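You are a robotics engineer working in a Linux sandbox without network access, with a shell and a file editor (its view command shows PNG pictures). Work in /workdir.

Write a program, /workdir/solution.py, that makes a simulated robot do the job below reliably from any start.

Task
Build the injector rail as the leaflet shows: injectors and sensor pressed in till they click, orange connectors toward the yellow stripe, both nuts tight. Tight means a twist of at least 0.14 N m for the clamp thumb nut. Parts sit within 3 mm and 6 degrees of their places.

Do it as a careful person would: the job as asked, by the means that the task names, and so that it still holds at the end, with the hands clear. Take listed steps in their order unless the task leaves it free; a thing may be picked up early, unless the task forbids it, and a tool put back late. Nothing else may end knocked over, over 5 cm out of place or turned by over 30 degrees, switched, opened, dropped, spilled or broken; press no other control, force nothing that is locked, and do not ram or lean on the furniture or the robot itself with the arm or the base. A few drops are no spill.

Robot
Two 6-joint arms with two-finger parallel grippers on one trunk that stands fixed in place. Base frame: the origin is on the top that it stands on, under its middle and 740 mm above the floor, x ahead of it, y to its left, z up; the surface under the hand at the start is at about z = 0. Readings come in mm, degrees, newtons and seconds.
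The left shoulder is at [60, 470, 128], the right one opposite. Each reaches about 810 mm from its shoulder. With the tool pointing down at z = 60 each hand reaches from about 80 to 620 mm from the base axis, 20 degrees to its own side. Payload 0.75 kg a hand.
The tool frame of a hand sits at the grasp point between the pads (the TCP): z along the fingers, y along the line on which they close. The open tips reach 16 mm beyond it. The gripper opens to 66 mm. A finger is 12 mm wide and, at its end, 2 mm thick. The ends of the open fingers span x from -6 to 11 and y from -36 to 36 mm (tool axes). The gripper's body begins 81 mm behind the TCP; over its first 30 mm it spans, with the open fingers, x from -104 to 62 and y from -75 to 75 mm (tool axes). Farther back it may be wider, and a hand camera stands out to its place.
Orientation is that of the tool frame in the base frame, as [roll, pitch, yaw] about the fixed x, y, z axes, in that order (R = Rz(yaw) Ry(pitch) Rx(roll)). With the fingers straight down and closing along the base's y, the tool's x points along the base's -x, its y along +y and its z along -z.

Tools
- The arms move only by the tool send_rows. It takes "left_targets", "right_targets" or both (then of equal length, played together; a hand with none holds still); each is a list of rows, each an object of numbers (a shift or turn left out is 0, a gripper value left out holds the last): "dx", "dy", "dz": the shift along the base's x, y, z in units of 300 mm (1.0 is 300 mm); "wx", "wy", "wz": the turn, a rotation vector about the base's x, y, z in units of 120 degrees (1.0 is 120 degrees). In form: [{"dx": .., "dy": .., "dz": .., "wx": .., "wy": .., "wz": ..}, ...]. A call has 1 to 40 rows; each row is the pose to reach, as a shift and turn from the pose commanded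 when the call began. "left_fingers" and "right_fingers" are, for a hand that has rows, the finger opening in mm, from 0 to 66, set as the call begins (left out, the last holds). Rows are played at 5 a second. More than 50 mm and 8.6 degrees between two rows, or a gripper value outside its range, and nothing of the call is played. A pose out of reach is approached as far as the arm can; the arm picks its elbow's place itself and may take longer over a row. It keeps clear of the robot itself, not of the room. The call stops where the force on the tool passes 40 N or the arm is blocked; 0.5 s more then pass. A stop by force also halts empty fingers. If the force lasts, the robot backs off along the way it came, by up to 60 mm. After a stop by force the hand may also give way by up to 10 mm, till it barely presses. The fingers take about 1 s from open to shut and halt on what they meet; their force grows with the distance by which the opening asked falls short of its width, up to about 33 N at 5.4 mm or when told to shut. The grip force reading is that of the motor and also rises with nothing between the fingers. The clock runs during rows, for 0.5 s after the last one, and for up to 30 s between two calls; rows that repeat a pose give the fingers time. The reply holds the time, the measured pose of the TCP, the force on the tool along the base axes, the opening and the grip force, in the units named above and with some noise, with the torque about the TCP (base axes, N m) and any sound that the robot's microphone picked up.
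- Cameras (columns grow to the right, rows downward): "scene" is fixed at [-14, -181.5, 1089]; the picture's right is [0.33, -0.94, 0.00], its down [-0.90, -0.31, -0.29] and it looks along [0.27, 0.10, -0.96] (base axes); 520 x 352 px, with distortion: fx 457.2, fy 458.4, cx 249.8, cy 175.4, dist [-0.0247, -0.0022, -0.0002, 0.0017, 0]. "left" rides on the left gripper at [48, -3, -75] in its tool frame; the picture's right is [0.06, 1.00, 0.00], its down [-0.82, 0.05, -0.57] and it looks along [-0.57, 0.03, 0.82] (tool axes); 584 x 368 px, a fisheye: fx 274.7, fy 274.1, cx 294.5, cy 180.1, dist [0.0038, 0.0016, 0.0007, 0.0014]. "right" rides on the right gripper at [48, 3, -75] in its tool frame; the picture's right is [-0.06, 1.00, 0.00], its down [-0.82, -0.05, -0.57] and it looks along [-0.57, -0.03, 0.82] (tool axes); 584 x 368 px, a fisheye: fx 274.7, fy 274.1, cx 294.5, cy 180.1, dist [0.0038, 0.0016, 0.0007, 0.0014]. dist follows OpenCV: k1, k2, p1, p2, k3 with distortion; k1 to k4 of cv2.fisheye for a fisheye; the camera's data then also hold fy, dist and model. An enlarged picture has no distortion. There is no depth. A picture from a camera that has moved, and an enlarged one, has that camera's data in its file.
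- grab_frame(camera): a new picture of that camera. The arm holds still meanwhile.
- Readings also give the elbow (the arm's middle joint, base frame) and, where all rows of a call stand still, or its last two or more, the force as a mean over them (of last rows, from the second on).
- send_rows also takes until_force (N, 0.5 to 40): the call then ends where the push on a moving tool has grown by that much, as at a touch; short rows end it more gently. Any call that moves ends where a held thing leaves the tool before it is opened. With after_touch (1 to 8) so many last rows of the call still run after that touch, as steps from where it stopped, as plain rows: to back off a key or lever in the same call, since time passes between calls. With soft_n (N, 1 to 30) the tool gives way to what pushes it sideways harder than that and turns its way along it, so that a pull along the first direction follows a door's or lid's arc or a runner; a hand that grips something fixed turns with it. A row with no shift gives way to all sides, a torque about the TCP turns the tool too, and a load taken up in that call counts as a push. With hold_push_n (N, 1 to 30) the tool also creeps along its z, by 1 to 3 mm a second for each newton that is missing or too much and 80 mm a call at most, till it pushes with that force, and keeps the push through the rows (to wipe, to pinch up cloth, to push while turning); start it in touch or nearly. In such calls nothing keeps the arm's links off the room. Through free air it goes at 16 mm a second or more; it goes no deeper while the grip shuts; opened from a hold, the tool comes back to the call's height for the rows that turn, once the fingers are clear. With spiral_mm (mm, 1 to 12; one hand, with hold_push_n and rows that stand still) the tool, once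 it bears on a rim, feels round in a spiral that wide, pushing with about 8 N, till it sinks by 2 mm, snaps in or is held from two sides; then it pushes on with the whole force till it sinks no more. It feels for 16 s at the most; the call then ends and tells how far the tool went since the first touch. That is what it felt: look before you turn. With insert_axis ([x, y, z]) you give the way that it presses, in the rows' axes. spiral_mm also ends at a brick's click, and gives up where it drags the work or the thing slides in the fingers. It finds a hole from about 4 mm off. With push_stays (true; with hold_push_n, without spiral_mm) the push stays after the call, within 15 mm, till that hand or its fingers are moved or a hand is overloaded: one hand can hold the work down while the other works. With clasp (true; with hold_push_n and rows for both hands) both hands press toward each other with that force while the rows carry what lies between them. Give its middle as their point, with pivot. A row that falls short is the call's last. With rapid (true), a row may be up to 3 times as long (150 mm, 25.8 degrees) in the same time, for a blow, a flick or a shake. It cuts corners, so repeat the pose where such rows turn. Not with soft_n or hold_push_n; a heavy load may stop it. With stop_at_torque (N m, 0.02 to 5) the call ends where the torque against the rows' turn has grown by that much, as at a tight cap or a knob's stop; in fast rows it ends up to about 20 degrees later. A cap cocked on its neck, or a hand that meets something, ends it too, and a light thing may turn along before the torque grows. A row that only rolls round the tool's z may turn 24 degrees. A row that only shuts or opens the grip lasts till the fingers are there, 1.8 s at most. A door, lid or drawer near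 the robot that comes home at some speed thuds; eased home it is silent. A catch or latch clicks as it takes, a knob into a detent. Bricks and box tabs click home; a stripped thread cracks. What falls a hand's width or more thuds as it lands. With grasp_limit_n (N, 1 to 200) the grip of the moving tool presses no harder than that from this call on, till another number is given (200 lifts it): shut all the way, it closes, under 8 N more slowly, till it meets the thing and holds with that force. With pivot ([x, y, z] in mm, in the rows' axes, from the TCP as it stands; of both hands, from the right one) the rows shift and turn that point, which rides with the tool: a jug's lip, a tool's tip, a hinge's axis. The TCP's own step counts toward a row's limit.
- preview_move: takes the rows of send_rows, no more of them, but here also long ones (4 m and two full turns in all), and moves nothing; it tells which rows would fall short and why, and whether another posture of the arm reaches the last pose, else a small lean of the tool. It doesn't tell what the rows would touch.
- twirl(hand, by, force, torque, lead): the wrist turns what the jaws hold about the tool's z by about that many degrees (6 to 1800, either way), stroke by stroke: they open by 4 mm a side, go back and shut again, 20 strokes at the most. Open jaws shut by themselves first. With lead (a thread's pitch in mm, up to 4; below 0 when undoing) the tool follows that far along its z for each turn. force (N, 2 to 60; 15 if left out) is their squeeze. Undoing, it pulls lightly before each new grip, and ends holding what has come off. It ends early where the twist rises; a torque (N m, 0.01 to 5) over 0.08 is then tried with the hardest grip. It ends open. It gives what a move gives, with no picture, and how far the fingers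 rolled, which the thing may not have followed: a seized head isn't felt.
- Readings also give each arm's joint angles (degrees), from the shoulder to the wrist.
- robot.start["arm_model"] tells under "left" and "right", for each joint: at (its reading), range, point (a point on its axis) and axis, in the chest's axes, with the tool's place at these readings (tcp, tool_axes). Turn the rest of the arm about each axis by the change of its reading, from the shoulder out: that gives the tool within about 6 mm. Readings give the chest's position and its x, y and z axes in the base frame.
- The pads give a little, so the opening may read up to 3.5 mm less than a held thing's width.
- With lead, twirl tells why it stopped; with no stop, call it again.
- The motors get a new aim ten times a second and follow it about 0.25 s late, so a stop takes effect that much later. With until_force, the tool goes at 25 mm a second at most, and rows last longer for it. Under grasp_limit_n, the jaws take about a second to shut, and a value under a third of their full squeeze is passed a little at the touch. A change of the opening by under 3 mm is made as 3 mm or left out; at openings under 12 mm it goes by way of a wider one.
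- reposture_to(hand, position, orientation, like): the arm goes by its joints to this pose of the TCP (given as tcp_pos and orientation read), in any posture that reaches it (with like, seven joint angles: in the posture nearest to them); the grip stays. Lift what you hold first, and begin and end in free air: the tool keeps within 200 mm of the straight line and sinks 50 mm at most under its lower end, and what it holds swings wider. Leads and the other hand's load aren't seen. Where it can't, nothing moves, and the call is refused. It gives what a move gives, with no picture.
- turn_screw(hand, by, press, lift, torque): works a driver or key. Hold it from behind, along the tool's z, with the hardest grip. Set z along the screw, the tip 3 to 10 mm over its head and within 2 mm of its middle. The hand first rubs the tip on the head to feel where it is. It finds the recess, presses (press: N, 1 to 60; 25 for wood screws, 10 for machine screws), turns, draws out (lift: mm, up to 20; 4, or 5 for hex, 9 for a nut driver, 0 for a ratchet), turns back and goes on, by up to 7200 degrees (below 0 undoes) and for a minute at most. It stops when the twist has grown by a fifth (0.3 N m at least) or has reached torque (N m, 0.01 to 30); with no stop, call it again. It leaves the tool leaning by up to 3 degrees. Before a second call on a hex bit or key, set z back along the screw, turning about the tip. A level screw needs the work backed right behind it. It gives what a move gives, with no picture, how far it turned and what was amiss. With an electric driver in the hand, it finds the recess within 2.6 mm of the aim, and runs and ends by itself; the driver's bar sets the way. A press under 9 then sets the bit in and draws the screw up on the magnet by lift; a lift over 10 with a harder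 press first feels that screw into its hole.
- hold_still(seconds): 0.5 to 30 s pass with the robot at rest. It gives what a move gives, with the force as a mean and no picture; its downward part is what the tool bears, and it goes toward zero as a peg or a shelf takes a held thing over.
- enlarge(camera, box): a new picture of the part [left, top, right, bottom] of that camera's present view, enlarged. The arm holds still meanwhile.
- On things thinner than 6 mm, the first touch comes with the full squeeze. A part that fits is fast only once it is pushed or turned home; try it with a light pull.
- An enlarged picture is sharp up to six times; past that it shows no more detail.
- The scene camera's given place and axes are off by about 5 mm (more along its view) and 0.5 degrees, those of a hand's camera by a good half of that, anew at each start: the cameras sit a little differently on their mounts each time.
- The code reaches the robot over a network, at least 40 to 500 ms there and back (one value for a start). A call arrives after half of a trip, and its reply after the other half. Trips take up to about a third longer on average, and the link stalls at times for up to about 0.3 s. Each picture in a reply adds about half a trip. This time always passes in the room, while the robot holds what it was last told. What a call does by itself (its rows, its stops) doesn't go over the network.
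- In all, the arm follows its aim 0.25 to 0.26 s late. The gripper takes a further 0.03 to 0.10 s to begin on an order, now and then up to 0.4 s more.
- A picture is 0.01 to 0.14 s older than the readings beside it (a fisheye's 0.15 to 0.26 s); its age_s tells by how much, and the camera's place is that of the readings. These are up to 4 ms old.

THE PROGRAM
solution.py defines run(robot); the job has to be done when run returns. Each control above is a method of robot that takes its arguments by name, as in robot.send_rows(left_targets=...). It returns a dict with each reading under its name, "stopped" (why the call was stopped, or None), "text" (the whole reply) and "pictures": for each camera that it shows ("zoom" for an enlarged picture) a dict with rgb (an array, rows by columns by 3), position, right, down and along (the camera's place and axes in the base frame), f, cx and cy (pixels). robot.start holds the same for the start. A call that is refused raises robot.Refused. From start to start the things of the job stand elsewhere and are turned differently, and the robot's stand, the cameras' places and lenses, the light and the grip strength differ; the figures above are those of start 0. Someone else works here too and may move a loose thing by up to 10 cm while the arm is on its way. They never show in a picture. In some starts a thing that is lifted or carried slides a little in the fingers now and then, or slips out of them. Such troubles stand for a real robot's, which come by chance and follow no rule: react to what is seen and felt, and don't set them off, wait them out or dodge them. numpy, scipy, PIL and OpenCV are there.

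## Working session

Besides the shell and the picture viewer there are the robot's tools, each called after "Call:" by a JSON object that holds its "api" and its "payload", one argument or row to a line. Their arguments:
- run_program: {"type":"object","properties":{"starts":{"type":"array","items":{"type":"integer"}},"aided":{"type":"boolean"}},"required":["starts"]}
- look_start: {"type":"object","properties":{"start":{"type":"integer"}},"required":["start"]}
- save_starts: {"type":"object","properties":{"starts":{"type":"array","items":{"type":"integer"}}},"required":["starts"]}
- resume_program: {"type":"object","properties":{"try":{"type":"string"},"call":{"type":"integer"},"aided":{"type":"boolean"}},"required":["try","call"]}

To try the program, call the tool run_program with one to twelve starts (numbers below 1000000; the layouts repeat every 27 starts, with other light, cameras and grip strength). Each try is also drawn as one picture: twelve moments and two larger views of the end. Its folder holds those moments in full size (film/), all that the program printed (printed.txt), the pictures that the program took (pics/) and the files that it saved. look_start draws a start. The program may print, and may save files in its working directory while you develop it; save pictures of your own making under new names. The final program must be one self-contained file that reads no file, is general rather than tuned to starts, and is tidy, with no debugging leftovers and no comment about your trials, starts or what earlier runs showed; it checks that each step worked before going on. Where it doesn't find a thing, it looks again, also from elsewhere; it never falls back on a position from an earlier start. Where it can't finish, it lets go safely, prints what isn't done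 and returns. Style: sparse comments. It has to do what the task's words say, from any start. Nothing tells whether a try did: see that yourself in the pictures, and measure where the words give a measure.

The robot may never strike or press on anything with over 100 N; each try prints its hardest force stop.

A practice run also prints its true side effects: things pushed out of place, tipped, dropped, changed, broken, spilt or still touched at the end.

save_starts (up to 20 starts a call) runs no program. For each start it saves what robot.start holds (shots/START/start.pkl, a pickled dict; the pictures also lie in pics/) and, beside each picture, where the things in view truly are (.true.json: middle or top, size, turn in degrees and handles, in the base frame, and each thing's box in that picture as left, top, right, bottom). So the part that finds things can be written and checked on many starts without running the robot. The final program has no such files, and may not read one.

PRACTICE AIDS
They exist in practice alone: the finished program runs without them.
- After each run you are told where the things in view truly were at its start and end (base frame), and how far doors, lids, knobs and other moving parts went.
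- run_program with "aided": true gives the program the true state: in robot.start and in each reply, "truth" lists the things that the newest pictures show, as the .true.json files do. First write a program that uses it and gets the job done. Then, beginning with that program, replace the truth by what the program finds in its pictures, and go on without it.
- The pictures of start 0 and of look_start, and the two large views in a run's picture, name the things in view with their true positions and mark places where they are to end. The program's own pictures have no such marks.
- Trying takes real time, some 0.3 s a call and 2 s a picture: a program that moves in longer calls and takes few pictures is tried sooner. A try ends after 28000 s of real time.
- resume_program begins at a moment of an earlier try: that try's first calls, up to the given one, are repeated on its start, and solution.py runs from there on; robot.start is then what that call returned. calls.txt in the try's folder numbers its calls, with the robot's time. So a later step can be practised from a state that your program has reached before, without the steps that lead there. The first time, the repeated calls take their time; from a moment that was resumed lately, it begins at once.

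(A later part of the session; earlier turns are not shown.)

View /workdir/view/b.png

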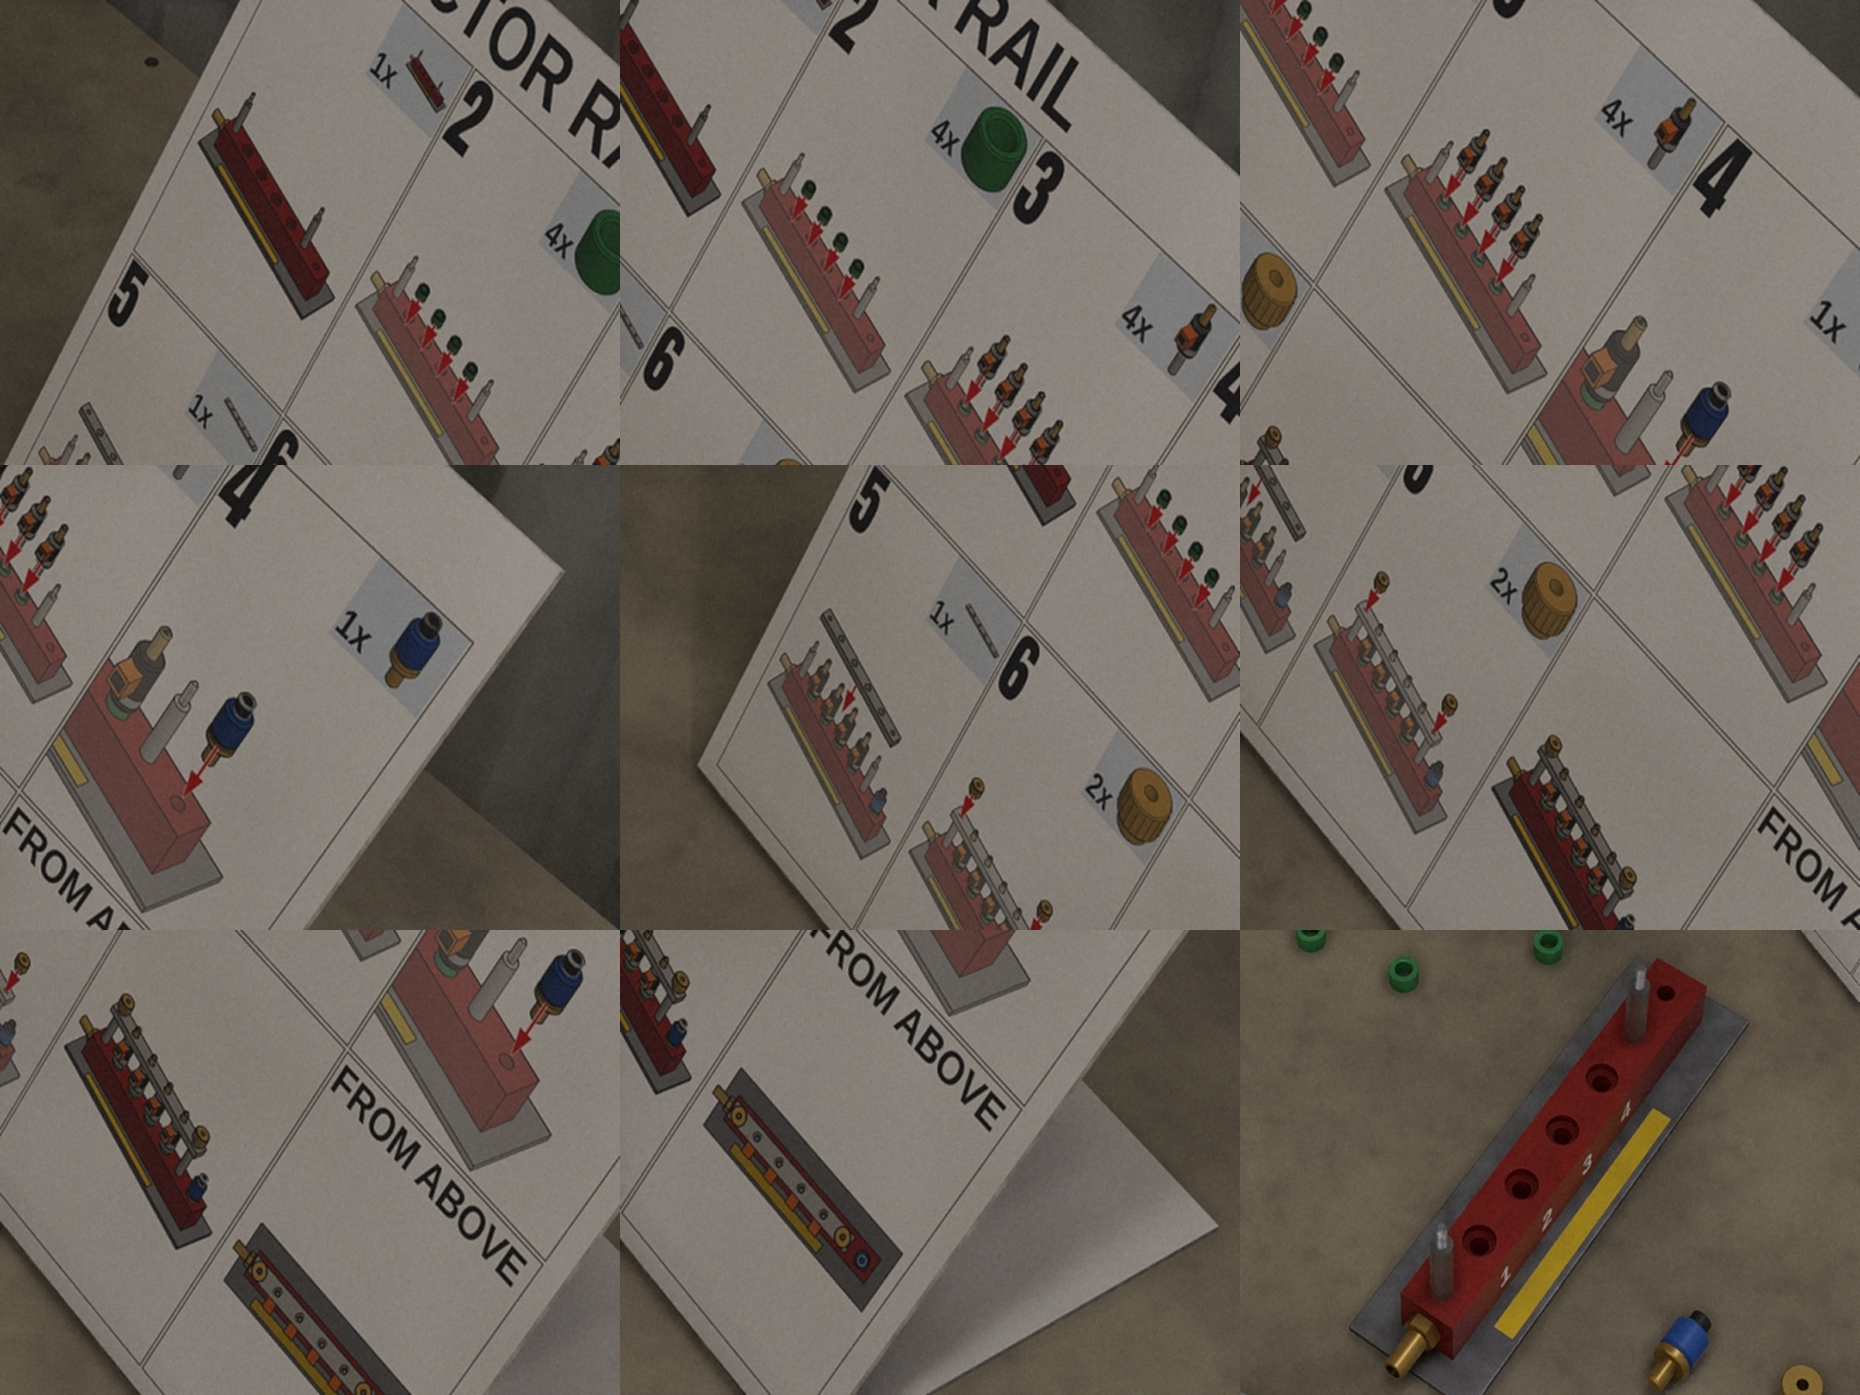

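```bash
cd /workdir; cat > solution.py <<'E'
import numpy as np, time, os, sys
def run(robot):
    print(os.getcwd(), os.listdir('.'), os.path.exists('/workdir/dev'), sys.version, os.cpu_count())
    print([m for m in dir(robot) if not m.startswith('_')])
    def rows(d, n):
        return [dict(dx=d[0]*(i+1)/n/300, dy=d[1]*(i+1)/n/300, dz=d[2]*(i+1)/n/300) for i in range(n)]
    t=time.time()
    r = robot.send_rows(right_targets=rows([-60,100,-50],5))
    print(time.time()-t, r["text"], list(r.keys()), list(r['pictures'].keys()))
    def show(tag,r):
        print(tag, r['time_s'], r['right_tcp_pos'], r['right_orientation'], r['right_force'], r['right_joint angles'], list(r.get('pictures',{})))
    r=robot.hold_still(seconds=1); show('hold',r)
    for k in range(8):
        r=robot.send_rows(right_targets=rows([1,0,0],1)); show('x+1',r)
    for k in range(8):
        r=robot.send_rows(right_targets=rows([-1,0,0],1)); show('x-1',r)
    for k in range(6):
        r=robot.send_rows(right_targets=rows([0,0,2],1)); show('z+2',r)
    for k in range(6):
        r=robot.send_rows(right_targets=rows([0,0,-2],1)); show('z-2',r)
    t=time.time()
    r=robot.grab_frame(camera='right'); print(time.time()-t, r['text'], list(r.keys()))
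    t=time.time()
    r=robot.enlarge(camera='right', box=[100,0,484,242]); print(time.time()-t, r['text'], {k:v for k,v in r['pictures']['zoom'].items() if k!='rgb'})
    r=robot.enlarge(camera='right', box=[0,0,150,150]); print(r['text'], {k:v for k,v in r['pictures']['zoom'].items() if k!='rgb'})
    r=robot.preview_move(right_targets=rows([0,600,0],3)); print(r)
E
```

```text
(no output)
```

Call:
{"api": "run_program", "payload": {
  "starts": [4]
}}

```text
start 4: the program ran to its end; ended at 28 s after 34 calls; force stops 0; side effects: none; picture: runs/005_start4/film.png
truly, at the start (base frame, mm): injector rail body middle [260.0, 49.0, 45.0], turned 18.0 degrees; injector seal middle [396.0, 424.0, 6.0], turned -167.0 degrees; injector seal middle [349.0, 169.0, 6.0], turned 44.0 degrees; injector seal middle [238.0, 261.0, 6.0], turned -125.0 degrees; injector seal middle [267.0, 205.0, 6.0], turned -165.0 degrees; clamp bar middle [147.0, -258.0, 4.0], turned -125.0 degrees; gas injector middle [262.0, 493.0, 10.0], turned 62.0 degrees; gas injector middle [400.0, 327.0, 10.0], turned 176.0 degrees; gas injector middle [185.0, 397.0, 10.0], turned 103.0 degrees; gas injector middle [380.0, 503.0, 10.0], turned -113.0 degrees; clamp thumb nut middle [286.0, -129.0, 8.0], turned -21.0 degrees; clamp thumb nut middle [361.0, -347.0, 8.0], turned 131.0 degrees; pressure sensor middle [248.0, -75.0, 11.0], turned 16.0 degrees; sensor block middle [360.0, -260.0, 10.0], turned -90.0 degrees; injector block middle [315.0, 350.0, 16.0], turned -90.0 degrees; leaflet middle [583.0, 133.0, 133.0], turned -96.0 degrees
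truly, at the end (base frame, mm): injector rail body middle [260.0, 49.0, 45.0], turned 18.0 degrees; injector seal middle [396.0, 424.0, 6.0], turned -167.0 degrees; injector seal middle [349.0, 169.0, 6.0], turned 44.0 degrees; injector seal middle [238.0, 261.0, 6.0], turned -125.0 degrees; injector seal middle [267.0, 205.0, 6.0], turned -165.0 degrees; clamp bar middle [147.0, -258.0, 4.0], turned -125.0 degrees; gas injector middle [262.0, 493.0, 10.0], turned 62.0 degrees; gas injector middle [400.0, 327.0, 10.0], turned 176.0 degrees; gas injector middle [185.0, 397.0, 10.0], turned 103.0 degrees; gas injector middle [380.0, 503.0, 10.0], turned -113.0 degrees; clamp thumb nut middle [286.0, -129.0, 8.0], turned -21.0 degrees; clamp thumb nut middle [361.0, -347.0, 8.0], turned 131.0 degrees; pressure sensor middle [248.0, -75.0, 11.0], turned 16.0 degrees; sensor block middle [360.0, -260.0, 10.0], turned -90.0 degrees; injector block middle [315.0, 350.0, 16.0], turned -90.0 degrees; leaflet middle [583.0, 133.0, 133.0], turned -96.0 degrees
] [-179.6, -0.9, -179.7] [7.1, 1.4, 2.0] [19.8, -9.4, 0.0, 115.1, -0.1, 75.3, 19.6] []
z+2 17.6 [337.4, -370.1, 152.9] [-179.6, -0.9, -179.7] [6.6, 1.7, -0.6] [19.9, -9.5, 0.0, 115.1, -0.1, 75.3, 19.6] []
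z+2 18.4 [335.9, -370.7, 153.3] [-179.4, -1.2, -179.7] [3.7, 0.6, -4.1] [19.9, -9.5, 0.0, 115.1, -0.1, 75.8, 19.6] []
z+2 19.2 [335.3, -370.9, 153.6] [-179.4, -1.4, -179.7] [0.8, -0.5, -5.8] [19.9, -9.5, 0.0, 115.1, -0.1, 76.0, 19.6] []
z+2 20.1 [334.1, -371.4, 155.2] [-179.3, -1.5, -179.7] [0.3, -1.0, -5.1] [19.9, -9.7, 0.0, 115.0, -0.1, 76.5, 19.6] []
z+2 20.9 [334.4, -371.0, 157.4] [-179.3, -1.6, -179.7] [0.5, -0.5, -5.6] [19.9, -9.8, 0.0, 114.6, -0.1, 76.9, 19.6] []
z+2 21.8 [334.7, -370.9, 159.2] [-179.3, -1.6, -179.7] [0.5, -0.8, -5.3] [19.9, -9.8, 0.0, 114.3, -0.1, 77.3, 19.6] []
z-2 22.6 [334.8, -370.8, 159.5] [-179.3, -1.5, -179.7] [2.9, 0.8, -2.6] [19.9, -9.8, 0.0, 114.3, -0.1, 77.3, 19.6] []
z-2 23.5 [335.2, -370.7, 159.5] [-179.4, -1.4, -179.7] [4.9, 2.2, 0.5] [19.9, -9.9, 0.0, 114.2, -0.1, 77.1, 19.6] []
z-2 24.3 [336.3, -370.3, 159.6] [-179.5, -1.0, -179.7] [7.5, 2.4, 1.6] [19.9, -9.9, 0.0, 114.3, -0.1, 76.8, 19.6] []
z-2 25.1 [336.4, -369.6, 158.1] [-179.6, -0.8, -179.8] [6.7, 1.6, 2.8] [20.0, -9.9, 0.0, 114.5, -0.1, 76.3, 19.7] []
z-2 26.0 [336.1, -369.9, 156.0] [-179.6, -0.8, -179.8] [5.7, 2.5, 2.3] [20.0, -9.9, 0.0, 115.0, -0.1, 75.8, 19.7] []
z-2 26.8 [336.4, -369.7, 155.8] [-179.7, -0.6, -179.7] [6.0, 1.7, 2.4] [20.0, -9.9, 0.0, 115.0, -0.1, 75.6, 19.7] []
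0.590038537979126 taken ['stopped', 'text', 'taken', 'pictures']
0.6844937801361084 1.04 times; it has an f, cx and cy of its own {'position': array([ 289.6, -366.9,  232.9]), 'right': array([ 0.0559,  0.9985, -0.0069]), 'down': array([ 0.8229, -0.0422,  0.5665]), 'along': array([ 0.5654, -0.0374, -0.824 ]), 'f': 284.6, 'cx': 297.6, 'cy': 390.4, 'age_s': 0.222}
1.05 times; it has an f, cx and cy of its own {'position': array([ 289.6, -366.9,  232.9]), 'right': array([ 0.0559,  0.9985, -0.0069]), 'down': array([ 0.823 , -0.0421,  0.5665]), 'along': array([ 0.5654, -0.0374, -0.824 ]), 'f': 288.7, 'cx': 618.8, 'cy': 618.8, 'age_s': 0.242}
{'stopped': None, 'text': 'right hand would fall short: row 2, 3 (row 2: the arm is stretched; short by 12.0 mm and 0.0 degrees; no clear posture reaches the last pose from here)', 'right hand would fall short': 'row 2, 3 (row 2: the arm is stretched; short by 12.0 mm and 0.0 degrees; no clear posture reaches the last pose from here)', 'pictures': {}}
```

```bash
cd /workdir; head -c 6500 runs/005_start4/printed.txt; ls runs/005_start4/pics
```

```text
/workdir/runs/005_start4 ['.link', 'solution.py', 'printed.txt', 'pics'] True 3.13.15 (main, Aug  5 2026, 12:25:43) [GCC 15.3.0] 2
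['Refused', 'start']
0.8634345531463623 time_s: 1.6
left_tcp_pos: [391.4, 436.4, 298.7]
left_orientation: [179.9, -0.4, 179.9]
left_force: [3.4, -0.1, 2.5]
left_ft_torque: [0.05, 0.21, 0.02]
left_opening: 66.1
left_finger_force: 0.1
left_joint angles: [5.8, -3.2, 0.0, 80.2, -0.1, 103.5, 5.7]
left_elbow: [102.0, 465.9, 431.0]
right_tcp_pos: [337.8, -371.1, 152.4]
right_orientation: [-179.4, -1.1, -179.8]
right_force: [8.3, 2.9, 2.2]
right_ft_torque: [-0.14, 0.17, 0.0]
right_opening: 66.1
right_finger_force: 0.0
right_joint angles: [19.7, -9.2, 0.0, 115.0, -0.1, 75.5, 19.5]
right_elbow: [69.9, -466.0, 434.0]
right joints allow a turn about the tool's z of: [150.0, -190.0]
chest position: [0.0, -0.1, 128.0]
chest axes: [[1.0, 0.0, 0.0], [0.0, 1.0, 0.0], [0.0, 0.0, 1.0]] ['stopped', 'text', 'time_s', 'left_tcp_pos', 'left_orientation', 'left_force', 'left_ft_torque', 'left_opening', 'left_finger_force', 'left_joint angles', 'left_elbow', 'right_tcp_pos', 'right_orientation', 'right_force', 'right_ft_torque', 'right_opening', 'right_finger_force', 'right_joint angles', 'right_elbow', "right joints allow a turn about the tool's z of", 'chest position', 'chest axes', 'pictures'] []
hold 3.2 [337.1, -370.3, 152.0] [-179.4, -1.1, -179.7] [8.3, 2.4, 1.0] [19.9, -9.3, 0.0, 115.2, -0.1, 75.4, 19.6] []
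x+1 4.1 [336.9, -370.3, 151.9] [-179.4, -1.1, -179.7] [6.4, 1.7, 0.1] [19.9, -9.3, 0.0, 115.2, -0.1, 75.4, 19.6] []
x+1 4.9 [336.9, -370.3, 152.0] [-179.4, -1.1, -179.7] [3.6, 1.6, -0.6] [19.9, -9.3, 0.0, 115.2, -0.1, 75.4, 19.6] []
x+1 5.8 [336.9, -370.2, 152.1] [-179.5, -1.1, -179.7] [3.3, 1.2, -0.6] [19.9, -9.4, 0.0, 115.2, -0.1, 75.4, 19.6] []
x+1 6.6 [337.0, -370.2, 152.2] [-179.5, -1.1, -179.7] [1.0, 1.6, -1.9] [19.9, -9.4, 0.0, 115.2, -0.1, 75.4, 19.6] []
x+1 7.4 [337.3, -370.4, 152.4] [-179.5, -1.0, -179.7] [-2.1, -0.3, -3.4] [19.8, -9.4, 0.0, 115.2, -0.1, 75.4, 19.5] []
x+1 8.3 [338.1, -371.3, 152.8] [-179.5, -0.9, -179.7] [-4.6, -1.1, -3.7] [19.6, -9.4, 0.0, 115.1, -0.1, 75.4, 19.3] []
x+1 9.1 [338.7, -371.3, 153.5] [-179.6, -0.8, -179.7] [-4.6, -1.6, -3.5] [19.6, -9.4, 0.0, 115.0, -0.1, 75.4, 19.3] []
x+1 10.0 [340.0, -371.3, 154.8] [-179.7, -0.6, -179.7] [-5.9, -1.7, -2.4] [19.5, -9.4, 0.0, 114.7, -0.1, 75.4, 19.2] []
x-1 10.8 [340.2, -371.3, 155.0] [-179.7, -0.5, -179.7] [-2.1, -1.4, -0.9] [19.5, -9.4, 0.0, 114.7, -0.1, 75.4, 19.2] []
x-1 11.7 [340.3, -371.2, 155.1] [-179.7, -0.5, -179.7] [-0.1, 0.5, 0.0] [19.5, -9.4, 0.0, 114.6, -0.1, 75.4, 19.2] []
x-1 12.5 [340.3, -371.2, 155.1] [-179.7, -0.5, -179.7] [1.8, 0.3, 0.1] [19.5, -9.4, 0.0, 114.6, -0.1, 75.4, 19.2] []
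x-1 13.3 [340.1, -371.1, 155.0] [-179.7, -0.5, -179.7] [4.8, 0.5, 1.7] [19.5, -9.4, 0.0, 114.7, -0.1, 75.4, 19.2] []
x-1 14.2 [340.0, -371.1, 154.9] [-179.7, -0.5, -179.7] [4.3, 3.1, 1.4] [19.5, -9.4, 0.0, 114.7, -0.1, 75.3, 19.2] []
x-1 15.0 [339.6, -371.2, 154.5] [-179.7, -0.6, -179.7] [6.6, 1.8, 1.3] [19.5, -9.4, 0.0, 114.8, -0.1, 75.3, 19.2] []
x-1 15.9 [338.3, -371.1, 153.6] [-179.6, -0.8, -179.7] [7.4, 2.0, 1.8] [19.6, -9.4, 0.0, 115.0, -0.1, 75.3, 19.4] []
x-1 16.7 [337.5, -370.1, 152.9] [-179.6, -0.9, -179.7] [7.1, 1.4, 2.0] [19.8, -9.4, 0.0, 115.1, -0.1, 75.3, 19.6] []
z+2 17.6 [337.4, -370.1, 152.9] [-179.6, -0.9, -179.7] [6.6, 1.7, -0.6] [19.9, -9.5, 0.0, 115.1, -0.1, 75.3, 19.6] []
z+2 18.4 [335.9, -370.7, 153.3] [-179.4, -1.2, -179.7] [3.7, 0.6, -4.1] [19.9, -9.5, 0.0, 115.1, -0.1, 75.8, 19.6] []
z+2 19.2 [335.3, -370.9, 153.6] [-179.4, -1.4, -179.7] [0.8, -0.5, -5.8] [19.9, -9.5, 0.0, 115.1, -0.1, 76.0, 19.6] []
z+2 20.1 [334.1, -371.4, 155.2] [-179.3, -1.5, -179.7] [0.3, -1.0, -5.1] [19.9, -9.7, 0.0, 115.0, -0.1, 76.5, 19.6] []
z+2 20.9 [334.4, -371.0, 157.4] [-179.3, -1.6, -179.7] [0.5, -0.5, -5.6] [19.9, -9.8, 0.0, 114.6, -0.1, 76.9, 19.6] []
z+2 21.8 [334.7, -370.9, 159.2] [-179.3, -1.6, -179.7] [0.5, -0.8, -5.3] [19.9, -9.8, 0.0, 114.3, -0.1, 77.3, 19.6] []
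z-2 22.6 [334.8, -370.8, 159.5] [-179.3, -1.5, -179.7] [2.9, 0.8, -2.6] [19.9, -9.8, 0.0, 114.3, -0.1, 77.3, 19.6] []
z-2 23.5 [335.2, -370.7, 159.5] [-179.4, -1.4, -179.7] [4.9, 2.2, 0.5] [19.9, -9.9, 0.0, 114.2, -0.1, 77.1, 19.6] []
z-2 24.3 [336.3, -370.3, 159.6] [-179.5, -1.0, -179.7] [7.5, 2.4, 1.6] [19.9, -9.9, 0.0, 114.3, -0.1, 76.8, 19.6] []
z-2 25.1 [336.4, -369.6, 158.1] [-179.6, -0.8, -179.8] [6.7, 1.6, 2.8] [20.0, -9.9, 0.0, 114.5, -0.1, 76.3, 19.7] []
z-2 26.0 [336.1, -369.9, 156.0] [-179.6, -0.8, -179.8] [5.7, 2.5, 2.3] [20.0, -9.9, 0.0, 115.0, -0.1, 75.8, 19.7] []
z-2 26.8 [336.4, -369.7, 155.8] [-179.7, -0.6, -179.7] [6.0, 1.7, 2.4] [20.0, -9.9, 0.0, 115.0, -0.1, 75.6, 19.7] []
0.590038537979126 taken ['stopped', 'text', 'taken', 'pictures']
0.6844937801361084 1.04 times; it has an f, cx and cy of its own {'position': array([ 289.6, -366.9,  232.9]), 'right': array([ 0.0559,  0.9985, -0.0069]), 'down': array([ 0.8229, -0.0422,  0.5665]), 'along': array([ 0.5654, -0.0374, -0.824 ]), 'f': 284.6, 'cx': 297.6, 'cy': 390.4, 'age_s': 0.222}
1.05 times; it has an f, cx and cy of its own {'position': array([ 289.6, -366.9,  232.9]), 'right': array([ 0.0559,  0.9985, -0.0069]), 'down': array([ 0.823 , -0.0421,  0.5665]), 'along': array([ 0.5654, -0.0374, -0.824 ]), 'f': 288.7, 'cx': 618.8, 'cy': 618.8, 'age_s': 0.242}
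{'stopped': None, 'text': 'right hand would fall short: row 2, 3 (row 2: the arm is stretched; short by 12.0 mm and 0.0 degrees; no clear posture reaches the last pose from here)', 'right hand would fall short': 'row 2, 3 (row 2: the arm is stretched; short by 12.0 mm and 0.0 degrees; no clear posture reaches the last pose from here)', 'pictures': {}}
000_left.json
000_left.png
000_right.json
000_right.png
000_scene.json
000_scene.png
036_right.json
036_right.png
037_zoom.json
037_zoom.png
038_zoom.json
038_zoom.png
```

```bash
cd /workdir; cat > dev/kin.py <<'E'
import numpy as np
from scipy.spatial.transform import Rotation as Rot

def rot(axis, deg):
    a = np.asarray(axis, float)
    return Rot.from_rotvec(a / np.linalg.norm(a) * np.radians(deg)).as_matrix()
X, Y, Z = np.eye(3)
def pose(R=None, p=None):
    T = np.eye(4)
    if R is not None: T[:3, :3] = R
    if p is not None: T[:3, 3] = p
    return T
def rpy(o): return Rot.from_euler('xyz', o, degrees=True).as_matrix()
def to_rpy(R): return Rot.from_matrix(R).as_euler('xyz', degrees=True)
def rvec(R): return np.degrees(Rot.from_matrix(R).as_rotvec())
def from_rvec(v): return Rot.from_rotvec(np.radians(v)).as_matrix()
inv = np.linalg.inv
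UP, FORE, HAND, BEND = 305.94, 300.0, 199.8, 11.31
SH = {'left': np.array([60., 470, 128]), 'right': np.array([60., -470, 128])}
SG = {'left': np.array([-1, 1, 1, -1, 1, -1.]), 'right': np.array([1, 1, 1, 1, 1, 1.])}
def q_of(r, side):
    return np.array(r[side + '_joint angles'])[[0, 1, 3, 4, 5, 6]] * SG[side]
def fk(side, q):
    R = rot(Z, q[0])
    el = SH[side] + R @ rot(Y, q[1] + BEND) @ Z * UP
    R = R @ rot(Y, q[1] + q[2])
    wr = el + R @ Z * FORE
    R = R @ rot(Z, q[3]) @ rot(Y, q[4]) @ rot(Z, q[5])
    return pose(R, wr + R[:, 2] * HAND)
def ik(side, T, near=None):
    w = T[:3, 3] - T[:3, 2] * HAND - SH[side]
    a = np.degrees(np.arctan2(w[1], w[0]))
    r, d = np.hypot(w[0], w[1]), np.linalg.norm(w)
    c = (d * d - UP ** 2 - FORE ** 2) / (2 * UP * FORE)
    if abs(c) > 1: return None
    e = np.arccos(c)
    s = np.arctan2(r, w[2]) - np.arctan2(FORE * np.sin(e), UP + FORE * np.cos(e))
    q1, q2 = np.degrees(s) - BEND, np.degrees(e) + BEND
    M = (rot(Z, a) @ rot(Y, q1 + q2)).T @ T[:3, :3]
    q3, q4, q5 = Rot.from_matrix(M).as_euler('ZYZ', degrees=True)
    q = np.array([a, q1, q2, q3, q4, q5])
    if near is not None:
        alt = np.array([a, q1, q2, q3 + 180, -q4, q5 + 180])
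        c = [near + (x - near + 180) % 360 - 180 for x in (q, alt)]
        q = min(c, key=lambda x: np.abs(x - near).sum())
    return q
def read(r, side):
    return pose(rpy(r[side + '_orientation']), r[side + '_tcp_pos'])
def down(yaw=0, pitch=0, roll=0):
    return rot(Z, yaw) @ np.diag([-1., 1, -1]) @ rot(Y, pitch) @ rot(X, roll)
E
python3 - <<'E'
import sys; sys.path.insert(0,'dev')
from kin import *
import pickle
np.set_printoptions(precision=2,suppress=True)
for s in (0,1,4,9):
    st=pickle.load(open(f'shots/{s}/start.pkl','rb'))
    for side in ('left','right'):
        q=q_of(st,side); T=fk(side,q); Tr=read(st,side)
        p=st['pictures'][side]
        C=pose(np.array([p['right'],p['down'],p['along']]).T,p['position'])
        E=inv(Tr)@C
        print(side,q,T[:3,3]-Tr[:3,3],rvec(T[:3,:3]@Tr[:3,:3].T),ik(side,Tr)-q,E[:3,3],rvec(E[:3,:3]))
E
```

```text
left [-54.5  31.5  45.6  -0.1 103.7 -54.4] [ 0.05 -0.66 -0.86] [-0.01  0.14 -0.02] [-0.01 -0.21  0.18  0.12 -0.06 -0.  ] [ 47.22  -2.59 -75.8 ] [-28.01 -26.33  83.59]
right [38.4 -1.4 82.7  0.  99.2 38.2] [-0.    0.22  0.36] [ 0.09 -0.01  0.1 ] [ 0.01  0.    0.07 -0.07 -0.01  0.1 ] [ 47.83   2.55 -76.29] [-26.86 -28.41  90.21]
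left [-48.8  -3.2  75.3  -0.  108.4 -48.8] [ 0.62 -0.86  0.09] [-0.02  0.03  0.  ] [-0.01 -0.22  0.27  0.04 -0.05  0.01] [ 47.6   -2.47 -75.97] [-28.22 -26.42  83.65]
right [ 54.7  32.6  43.9   0.1 104.4  54.6] [ 0.09  0.08 -0.13] [0.02 0.1  0.02] [ 0.04 -0.07  0.1  -0.1  -0.07  0.04] [ 48.76   2.66 -76.02] [-27.02 -28.52  90.22]
left [ -5.8  -3.2  80.2   0.1 103.5  -5.7] [ 0.55  0.21 -0.33] [0.05 0.09 0.02] [-0.02 -0.15  0.11 -0.04 -0.05 -0.01] [ 47.63  -1.85 -75.77] [-28.05 -26.44  83.6 ]
right [ 0.  -3.9 99.1  0.1 85.4 -0.2] [ 0.23  0.05 -0.09] [ 0.    0.1  -0.01] [-0.01 -0.11  0.11 -0.   -0.1  -0.02] [ 47.76   2.7  -76.78] [-26.82 -28.58  90.24]
left [-53.1  23.3  58.9  -0.   98.5 -53. ] [ 0.03 -0.5   0.23] [-0.04  0.02  0.  ] [ 0.02 -0.09  0.19  0.04 -0.08  0.02] [ 48.23  -2.29 -75.89] [-28.16 -26.48  83.57]
right [40.1  5.8 84.   0.  90.8 40.1] [ 0.52  0.07 -0.24] [ 0.01  0.06 -0.  ] [ 0.07 -0.11  0.1  -0.05 -0.02  0.07] [ 47.64   2.47 -76.49] [-26.9  -28.56  90.15]
```

```bash
cd /workdir; cat > dev/ex.py <<'E'
import sys, pickle
from kin import *
np.set_printoptions(precision=2, suppress=True, linewidth=200)
LOG = []
def cam_pose(p): return pose(np.array([p['right'], p['down'], p['along']]).T, p['position'])
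def project(p, P):
    c = (np.atleast_2d(P) - p['position']) @ np.array([p['right'], p['down'], p['along']]).T
    return project_c(p, c)
def project_c(p, c):
    c = np.atleast_2d(c)
    x, y = c[:, 0] / c[:, 2], c[:, 1] / c[:, 2]
    m = p.get('model')
    if m == 'fisheye':
        r = np.hypot(c[:, 0], c[:, 1]) + 1e-9; t = np.arctan2(r, c[:, 2]); k = p['dist']
        td = t * (1 + k[0] * t**2 + k[1] * t**4 + k[2] * t**6 + k[3] * t**8)
        x, y = c[:, 0] / r * td, c[:, 1] / r * td
    elif m == 'radial':
        k1, k2, p1, p2, k3 = p['dist']; r2 = x * x + y * y; g = 1 + k1 * r2 + k2 * r2**2 + k3 * r2**3
        x, y = x * g + 2 * p1 * x * y + p2 * (r2 + 2 * x * x), y * g + p1 * (r2 + 2 * y * y) + 2 * p2 * x * y
    return np.stack([p['cx'] + p['f'] * x, p['cy'] + p.get('fy', p['f']) * y], 1)
CAM = {'left': pose(from_rvec([-28.1, -26.42, 83.6]), [47.7, -2.5, -75.9]), 'right': pose(from_rvec([-26.9, -28.5, 90.2]), [47.8, 2.6, -76.3])}
class Arm:
    def __init__(s, robot, side):
        s.robot, s.side, s.r = robot, side, robot.start
        s.cmd = read(s.r, side)
    @property
    def T(s): return read(s.r, s.side)
    @property
    def q(s): return q_of(s.r, s.side)
    def send(s, Ts, fingers=None, **kw):
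        for i in range(0, len(Ts), 40):
            rows = []
            for T in Ts[i:i + 40]:
                d = (T[:3, 3] - s.cmd[:3, 3]) / 300; w = rvec(T[:3, :3] @ s.cmd[:3, :3].T) / 120
                rows.append(dict(dx=d[0], dy=d[1], dz=d[2], wx=w[0], wy=w[1], wz=w[2]))
            a = {s.side + '_targets': rows}
            if fingers is not None: a[s.side + '_fingers'] = fingers
            s.r = s.robot.send_rows(**a, **kw)
            s.cmd = Ts[i:i + 40][-1].copy()
            if s.r['stopped']:
                print('STOP', s.r['stopped']); s.cmd = s.T; break
        return s.r
    def line(s, T, step=35, turn=7, A=None):
        A = s.cmd if A is None else A
        d = T[:3, 3] - A[:3, 3]; w = rvec(T[:3, :3] @ A[:3, :3].T)
        n = int(max(np.linalg.norm(d) / step, np.linalg.norm(w) / turn)) + 1
        return [pose(from_rvec(w * k / n) @ A[:3, :3], A[:3, 3] + d * k / n) for k in range(1, n + 1)]
    def go(s, T, step=35, hold=1, **kw):
        return s.send(s.line(T, step) + [T] * hold, **kw)
    def snap(s, tag, P=None, z=3, cam=None):
        cam = cam or s.side
        if P is None:
            r = s.robot.grab_frame(camera=cam); p = r['pictures'][cam]
        else:
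            p0 = dict(s.robot.start['pictures'][cam])
            if len(P) == 2: u = P
            elif cam == 'scene': u = project(p0, P)[0]
            else: u = project_c(p0, (inv(s.T @ CAM[cam]) @ np.append(P, 1))[:3])[0]
            H, W = p0['rgb'].shape[:2]; w, h = W / z / 2, H / z / 2
            u = np.clip(u, [w, h], [W - w, H - h])
            r = s.robot.enlarge(camera=cam, box=[float(u[0] - w), float(u[1] - h), float(u[0] + w), float(u[1] + h)]); p = r['pictures']['zoom']
        LOG.append(dict(tag=tag, side=s.side, cam=cam, pic=p, r={k: v for k, v in s.r.items() if k != 'pictures'}, cmd=s.cmd.copy(), truth=r.get('truth')))
        return p
    def aim(s, P, dist, yaw=0, pitch=0, roll=0):
        R = down(yaw, pitch, roll); C = pose(R) @ CAM[s.side]
        return pose(R, np.asarray(P) - C[:3, 2] * dist - C[:3, 3])
def save(name='log.pkl'): pickle.dump(LOG, open(name, 'wb'))
def things(r, name): return [t for t in r['truth'] if t['name'] == name]
E
cat > dev/show.py <<'E'
import sys,pickle,cv2,numpy as np
def sheet(ims,out,cols=3,w=620,labels=None):
    o=[]
    for i,im in enumerate(ims):
        h=int(w*368/584); c=np.zeros((h,w,3),np.uint8); s=min(w/im.shape[1],h/im.shape[0])
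        r=cv2.resize(im,None,fx=s,fy=s,interpolation=cv2.INTER_CUBIC if s>1 else cv2.INTER_AREA)[:h,:w]; c[:r.shape[0],:r.shape[1]]=r
        if labels: cv2.putText(c,str(labels[i]),(4,16),0,0.55,(0,255,255),1,cv2.LINE_AA)
        o.append(c)
    while len(o)%cols: o.append(np.zeros_like(o[0]))
    cv2.imwrite(out,np.vstack([np.hstack(o[i:i+cols]) for i in range(0,len(o),cols)]))
if __name__=='__main__':
    L=pickle.load(open(sys.argv[1],'rb')); idx=eval(sys.argv[2]) if len(sys.argv)>2 else range(len(L))
    cols=int(sys.argv[3]) if len(sys.argv)>3 else 3; w=int(sys.argv[4]) if len(sys.argv)>4 else 584
    sheet([L[i]['pic']['rgb'][:,:,::-1] for i in idx],'/workdir/view/a.png',cols,w,[f"{i} {L[i]['tag']}" for i in idx])
E
cat > solution.py <<'E'
import sys; sys.path.insert(0,'/workdir/dev')
from ex import *
def run(robot):
    L,R=Arm(robot,'left'),Arm(robot,'right')
    P=np.array([262.,493,10])
    for yaw,pitch,d in ((-28,35,190),(-28,0,190),(62,0,190),(-118,0,190)):
        T=L.aim(P,d,yaw,pitch); print(T[:3,3],ik('left',T))
        L.go(T,hold=3); L.snap('inj'); L.snap('injz',P,3)
    P=np.array([238.,261,6])
    L.go(pose(L.cmd[:3,:3],L.cmd[:3,3]+[0,0,60]))
    for yaw,pitch,d in ((-50,0,170),(-50,-15,170)):
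        T=L.aim(P,d,yaw,pitch); print(T[:3,3],ik('left',T))
        L.go(T,hold=3); L.snap('seal'); L.snap('sealz',P,4)
    P=np.array([315.,350,32])
    T=L.aim(P,230,0,30); L.go(T,hold=3); L.snap('block',P,1.8)
    L.go(pose(down(),[300,450,250]))
    for name,P,z in (('sensor',[248,-75,11],4),('nut',[286,-129,8],4),('bar',[147,-258,4],1.5),('sb',[360,-260,20],3)):
        P=np.array(P,float)
        for yaw,pitch,d in ((50,30,200),(100,0,200)):
            T=R.aim(P,d,yaw,pitch); print(T[:3,3],ik('right',T))
            R.go(T,hold=3); R.snap(name); R.snap(name+'z',P,z)
    save()
E
```

```text
(no output)
```

Call:
{"api": "run_program", "payload": {
  "starts": [4],
  "aided": true
}}

```text
start 4: the program ran to its end; ended at 51 s after 46 calls; force stops 0; side effects: none; picture: runs/006_start4/film.png
truly, at the start (base frame, mm): injector rail body middle [260.0, 49.0, 45.0], turned 18.0 degrees; injector seal middle [396.0, 424.0, 6.0], turned -167.0 degrees; injector seal middle [349.0, 169.0, 6.0], turned 44.0 degrees; injector seal middle [238.0, 261.0, 6.0], turned -125.0 degrees; injector seal middle [267.0, 205.0, 6.0], turned -165.0 degrees; clamp bar middle [147.0, -258.0, 4.0], turned -125.0 degrees; gas injector middle [262.0, 493.0, 10.0], turned 62.0 degrees; gas injector middle [400.0, 327.0, 10.0], turned 176.0 degrees; gas injector middle [185.0, 397.0, 10.0], turned 103.0 degrees; gas injector middle [380.0, 503.0, 10.0], turned -113.0 degrees; clamp thumb nut middle [286.0, -129.0, 8.0], turned -21.0 degrees; clamp thumb nut middle [361.0, -347.0, 8.0], turned 131.0 degrees; pressure sensor middle [248.0, -75.0, 11.0], turned 16.0 degrees; sensor block middle [360.0, -260.0, 10.0], turned -90.0 degrees; injector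 block middle [315.0, 350.0, 16.0], turned -90.0 degrees; leaflet middle [583.0, 133.0, 133.0], turned -96.0 degrees
truly, at the end (base frame, mm): injector rail body middle [260.0, 49.0, 45.0], turned 18.0 degrees; injector seal middle [396.0, 424.0, 6.0], turned -167.0 degrees; injector seal middle [349.0, 169.0, 6.0], turned 44.0 degrees; injector seal middle [238.0, 261.0, 6.0], turned -125.0 degrees; injector seal middle [267.0, 205.0, 6.0], turned -165.0 degrees; clamp bar middle [147.0, -258.0, 4.0], turned -125.0 degrees; gas injector middle [262.0, 493.0, 10.0], turned 62.0 degrees; gas injector middle [400.0, 327.0, 10.0], turned 176.0 degrees; gas injector middle [185.0, 397.0, 10.0], turned 103.0 degrees; gas injector middle [380.0, 503.0, 10.0], turned -113.0 degrees; clamp thumb nut middle [286.0, -129.0, 8.0], turned -21.0 degrees; clamp thumb nut middle [361.0, -347.0, 8.0], turned 131.0 degrees; pressure sensor middle [248.0, -75.0, 11.0], turned 16.0 degrees; sensor block middle [360.0, -260.0, 10.0], turned -90.0 degrees; injector block middle [315.0, 350.0, 16.0], turned -90.0 degrees; hose clip middle [660.0, 570.0, 6.0], turned -90.0 degrees
[255.97 491.5  110.35] [ -6.2   -3.2  124.72  12.3   91.47  18.46]
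[205.89 518.13  89.55] [ 18.26 -34.73 148.18  -0.    66.55  46.26]
[236.87 436.89  89.55] [-10.6  -28.4  144.31   0.    64.09 -72.6 ]
[287.13 549.11  89.55] [ 19.2  -15.59 134.21   0.    61.37 137.2 ]
[203.3  296.98  69.19] [-50.37 -16.31 139.4    0.    56.91  -0.37]
[193.88 308.2   54.13] [-50.52 -27.57 153.16   0.21  39.42  -0.67]
[235.59 -83.33 120.13] [ 62.63  35.93  62.22   6.73 111.11  13.41]
[ 255.55 -141.7    98.33] [ 59.22   8.93 104.01   0.    67.06 -40.78]
[ 273.59 -137.33  117.13] [ 55.83  30.07  72.91   3.04 106.87   5.93]
[ 293.55 -195.7    95.33] [ 49.59   5.4  109.42   0.    65.19 -50.41]
[ 134.59 -266.33  113.13] [ 63.65  -2.02 120.66   6.78  90.66  11.95]
[ 154.55 -324.7    91.33] [ 56.95 -30.13 145.06   0.    65.07 -43.05]
[ 347.59 -268.33  129.13] [ 38.34  20.46  86.19  -5.95 102.77 -11.46]
[ 367.55 -326.7   107.33] [ 24.98   0.83 112.74   0.    66.43 -75.02]
```

```bash
cd /workdir; python3 dev/show.py runs/006_start4/log.pkl "[0,1,3,4,5,7,8,9,12]"
```

```text
(no output)
```

View /workdir/view/a.png

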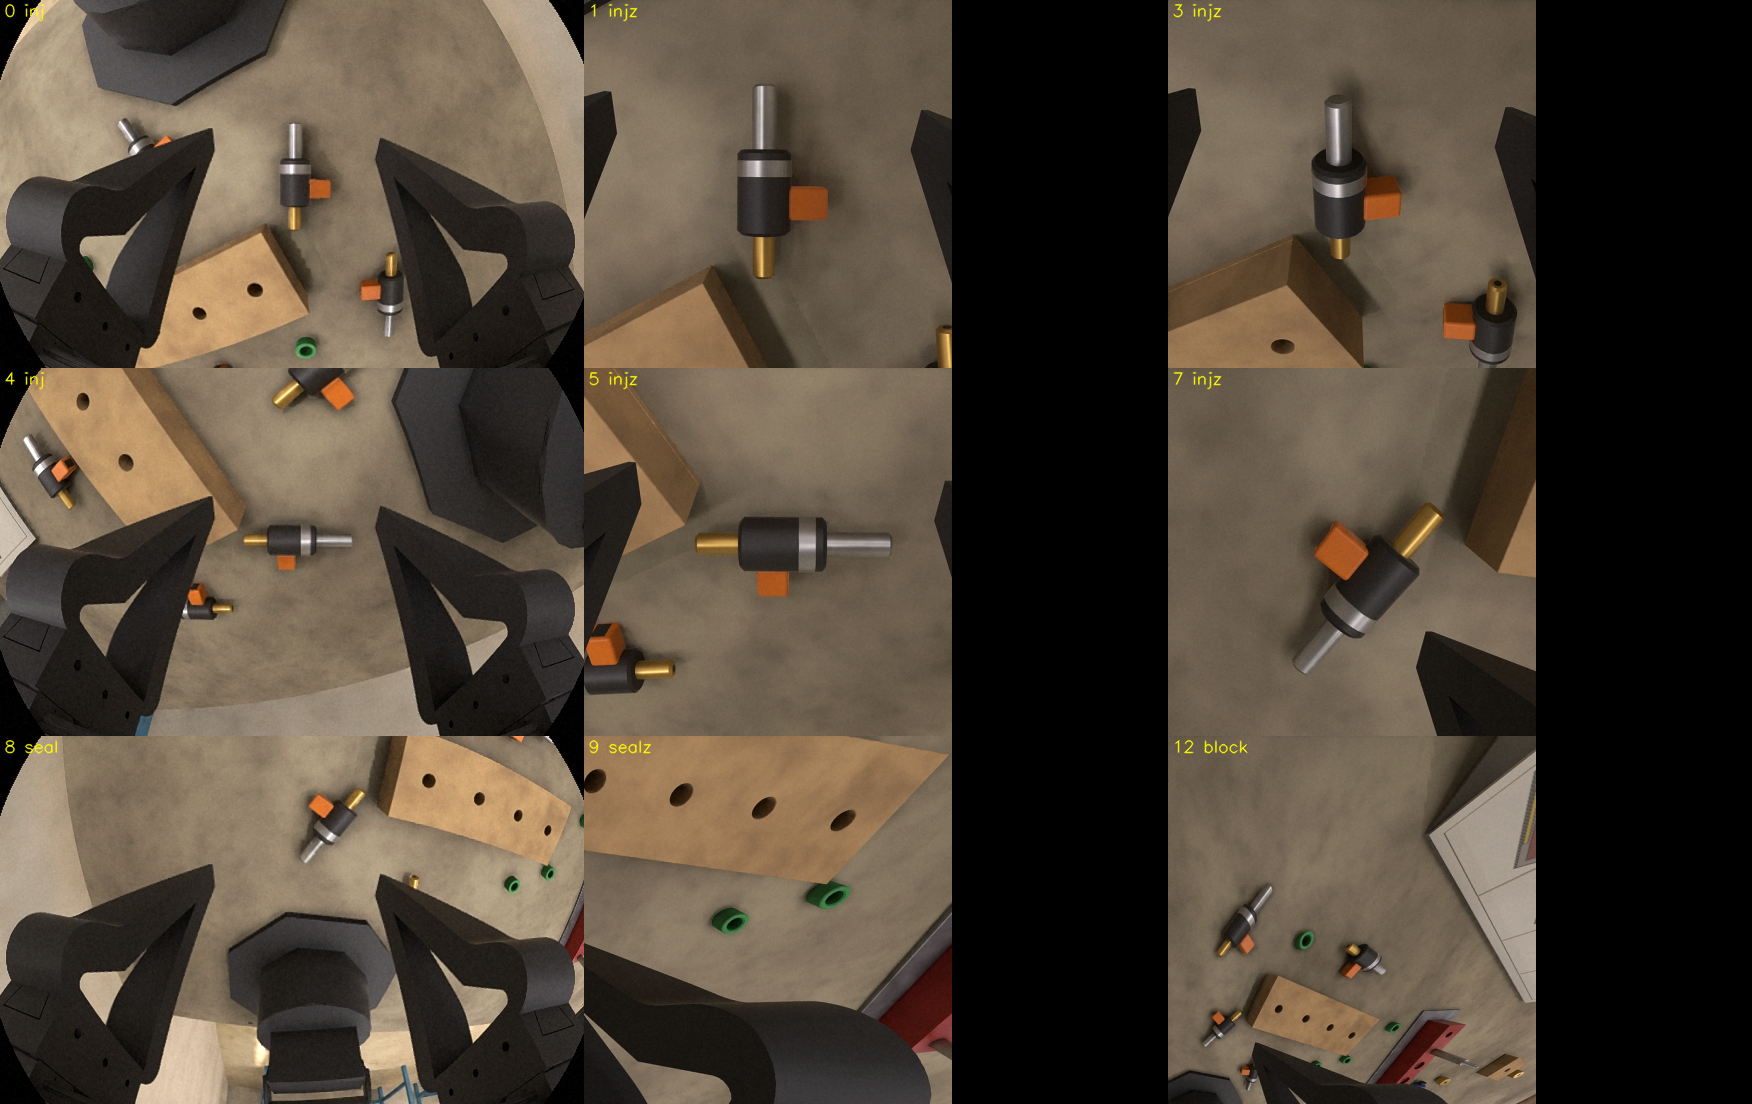

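```bash
cd /workdir; python3 - <<'E'
import sys; sys.path.insert(0,'dev')
from ex import *
import json,glob,collections
L=pickle.load(open('runs/006_start4/log.pkl','rb'))
for i in (4,6,8,10): print(i,L[i]['r']['left_joint angles'],L[i]['r']['left_orientation'],to_rpy(L[i]['cmd'][:3,:3]))
C=collections.Counter()
for s in range(27):
    T={}
    for f in glob.glob(f'shots/{s}/pics/*.true.json'):
        for t in json.load(open(f))['things']: T[(t['name'],tuple(t['centre']))]=t
    for t in T.values(): C[(t['name'],tuple(t['size']),t['centre'][2],t['tilt'],tuple(t['foot_top_z']))]+=1
for k,v in sorted(C.items()): print(k,v)
E
python3 dev/show.py runs/006_start4/log.pkl "[14,16,18,20,22,24,26,28,15]"
```

```text
4 [11.3, -30.0, 0.0, 144.8, -0.8, 65.3, 73.6] [179.7, 0.8, -118.1] [ 180.    0. -118.]
6 [-12.7, -20.7, 0.0, 138.0, 0.2, 64.3, 174.9] [179.7, 1.6, 7.8] [180.   0.  62.]
8 [-12.7, -24.0, 0.0, 129.4, 0.2, 77.2, 175.5] [179.6, 2.6, 8.2] [180.   0. 130.]
10 [-30.1, -27.3, 0.0, 135.2, 15.4, 72.0, 153.2] [166.7, -6.0, 8.8] [180.  15. 130.]
('clamp bar', (212.0, 22.0, 8.0), 4.0, 0, (0.0, 8.0)) 27
('clamp thumb nut', (22.0, 22.0, 16.0), 8.0, 0, (0.0, 16.0)) 54
('gas injector', (22.0, 36.0, 78.0), 10.0, 90, (-4.0, 23.0)) 107
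('gas injector', (22.0, 36.0, 78.0), 44.0, 4, (4.0, 84.0)) 1
('hose clip', (42.0, 49.0, 12.0), 6.0, 0, (0.0, 12.0)) 2
('injector block', (200.0, 70.0, 32.0), 16.0, 0, (0.0, 32.0)) 27
('injector rail body', (301.0, 80.0, 90.0), 45.0, 0, (0.0, 90.0)) 27
('injector seal', (18.0, 18.0, 11.0), 6.0, 0, (0.0, 11.0)) 107
('leaflet', (420.0, 193.0, 265.0), 133.0, 0, (0.0, 265.0)) 24
('pressure sensor', (21.0, 21.0, 46.0), 11.0, 90, (0.0, 21.0)) 26
('pressure sensor', (21.0, 21.0, 46.0), 15.0, 108, (-6.0, 35.0)) 1
('sensor block', (60.0, 60.0, 20.0), 10.0, 0, (0.0, 20.0)) 27
```

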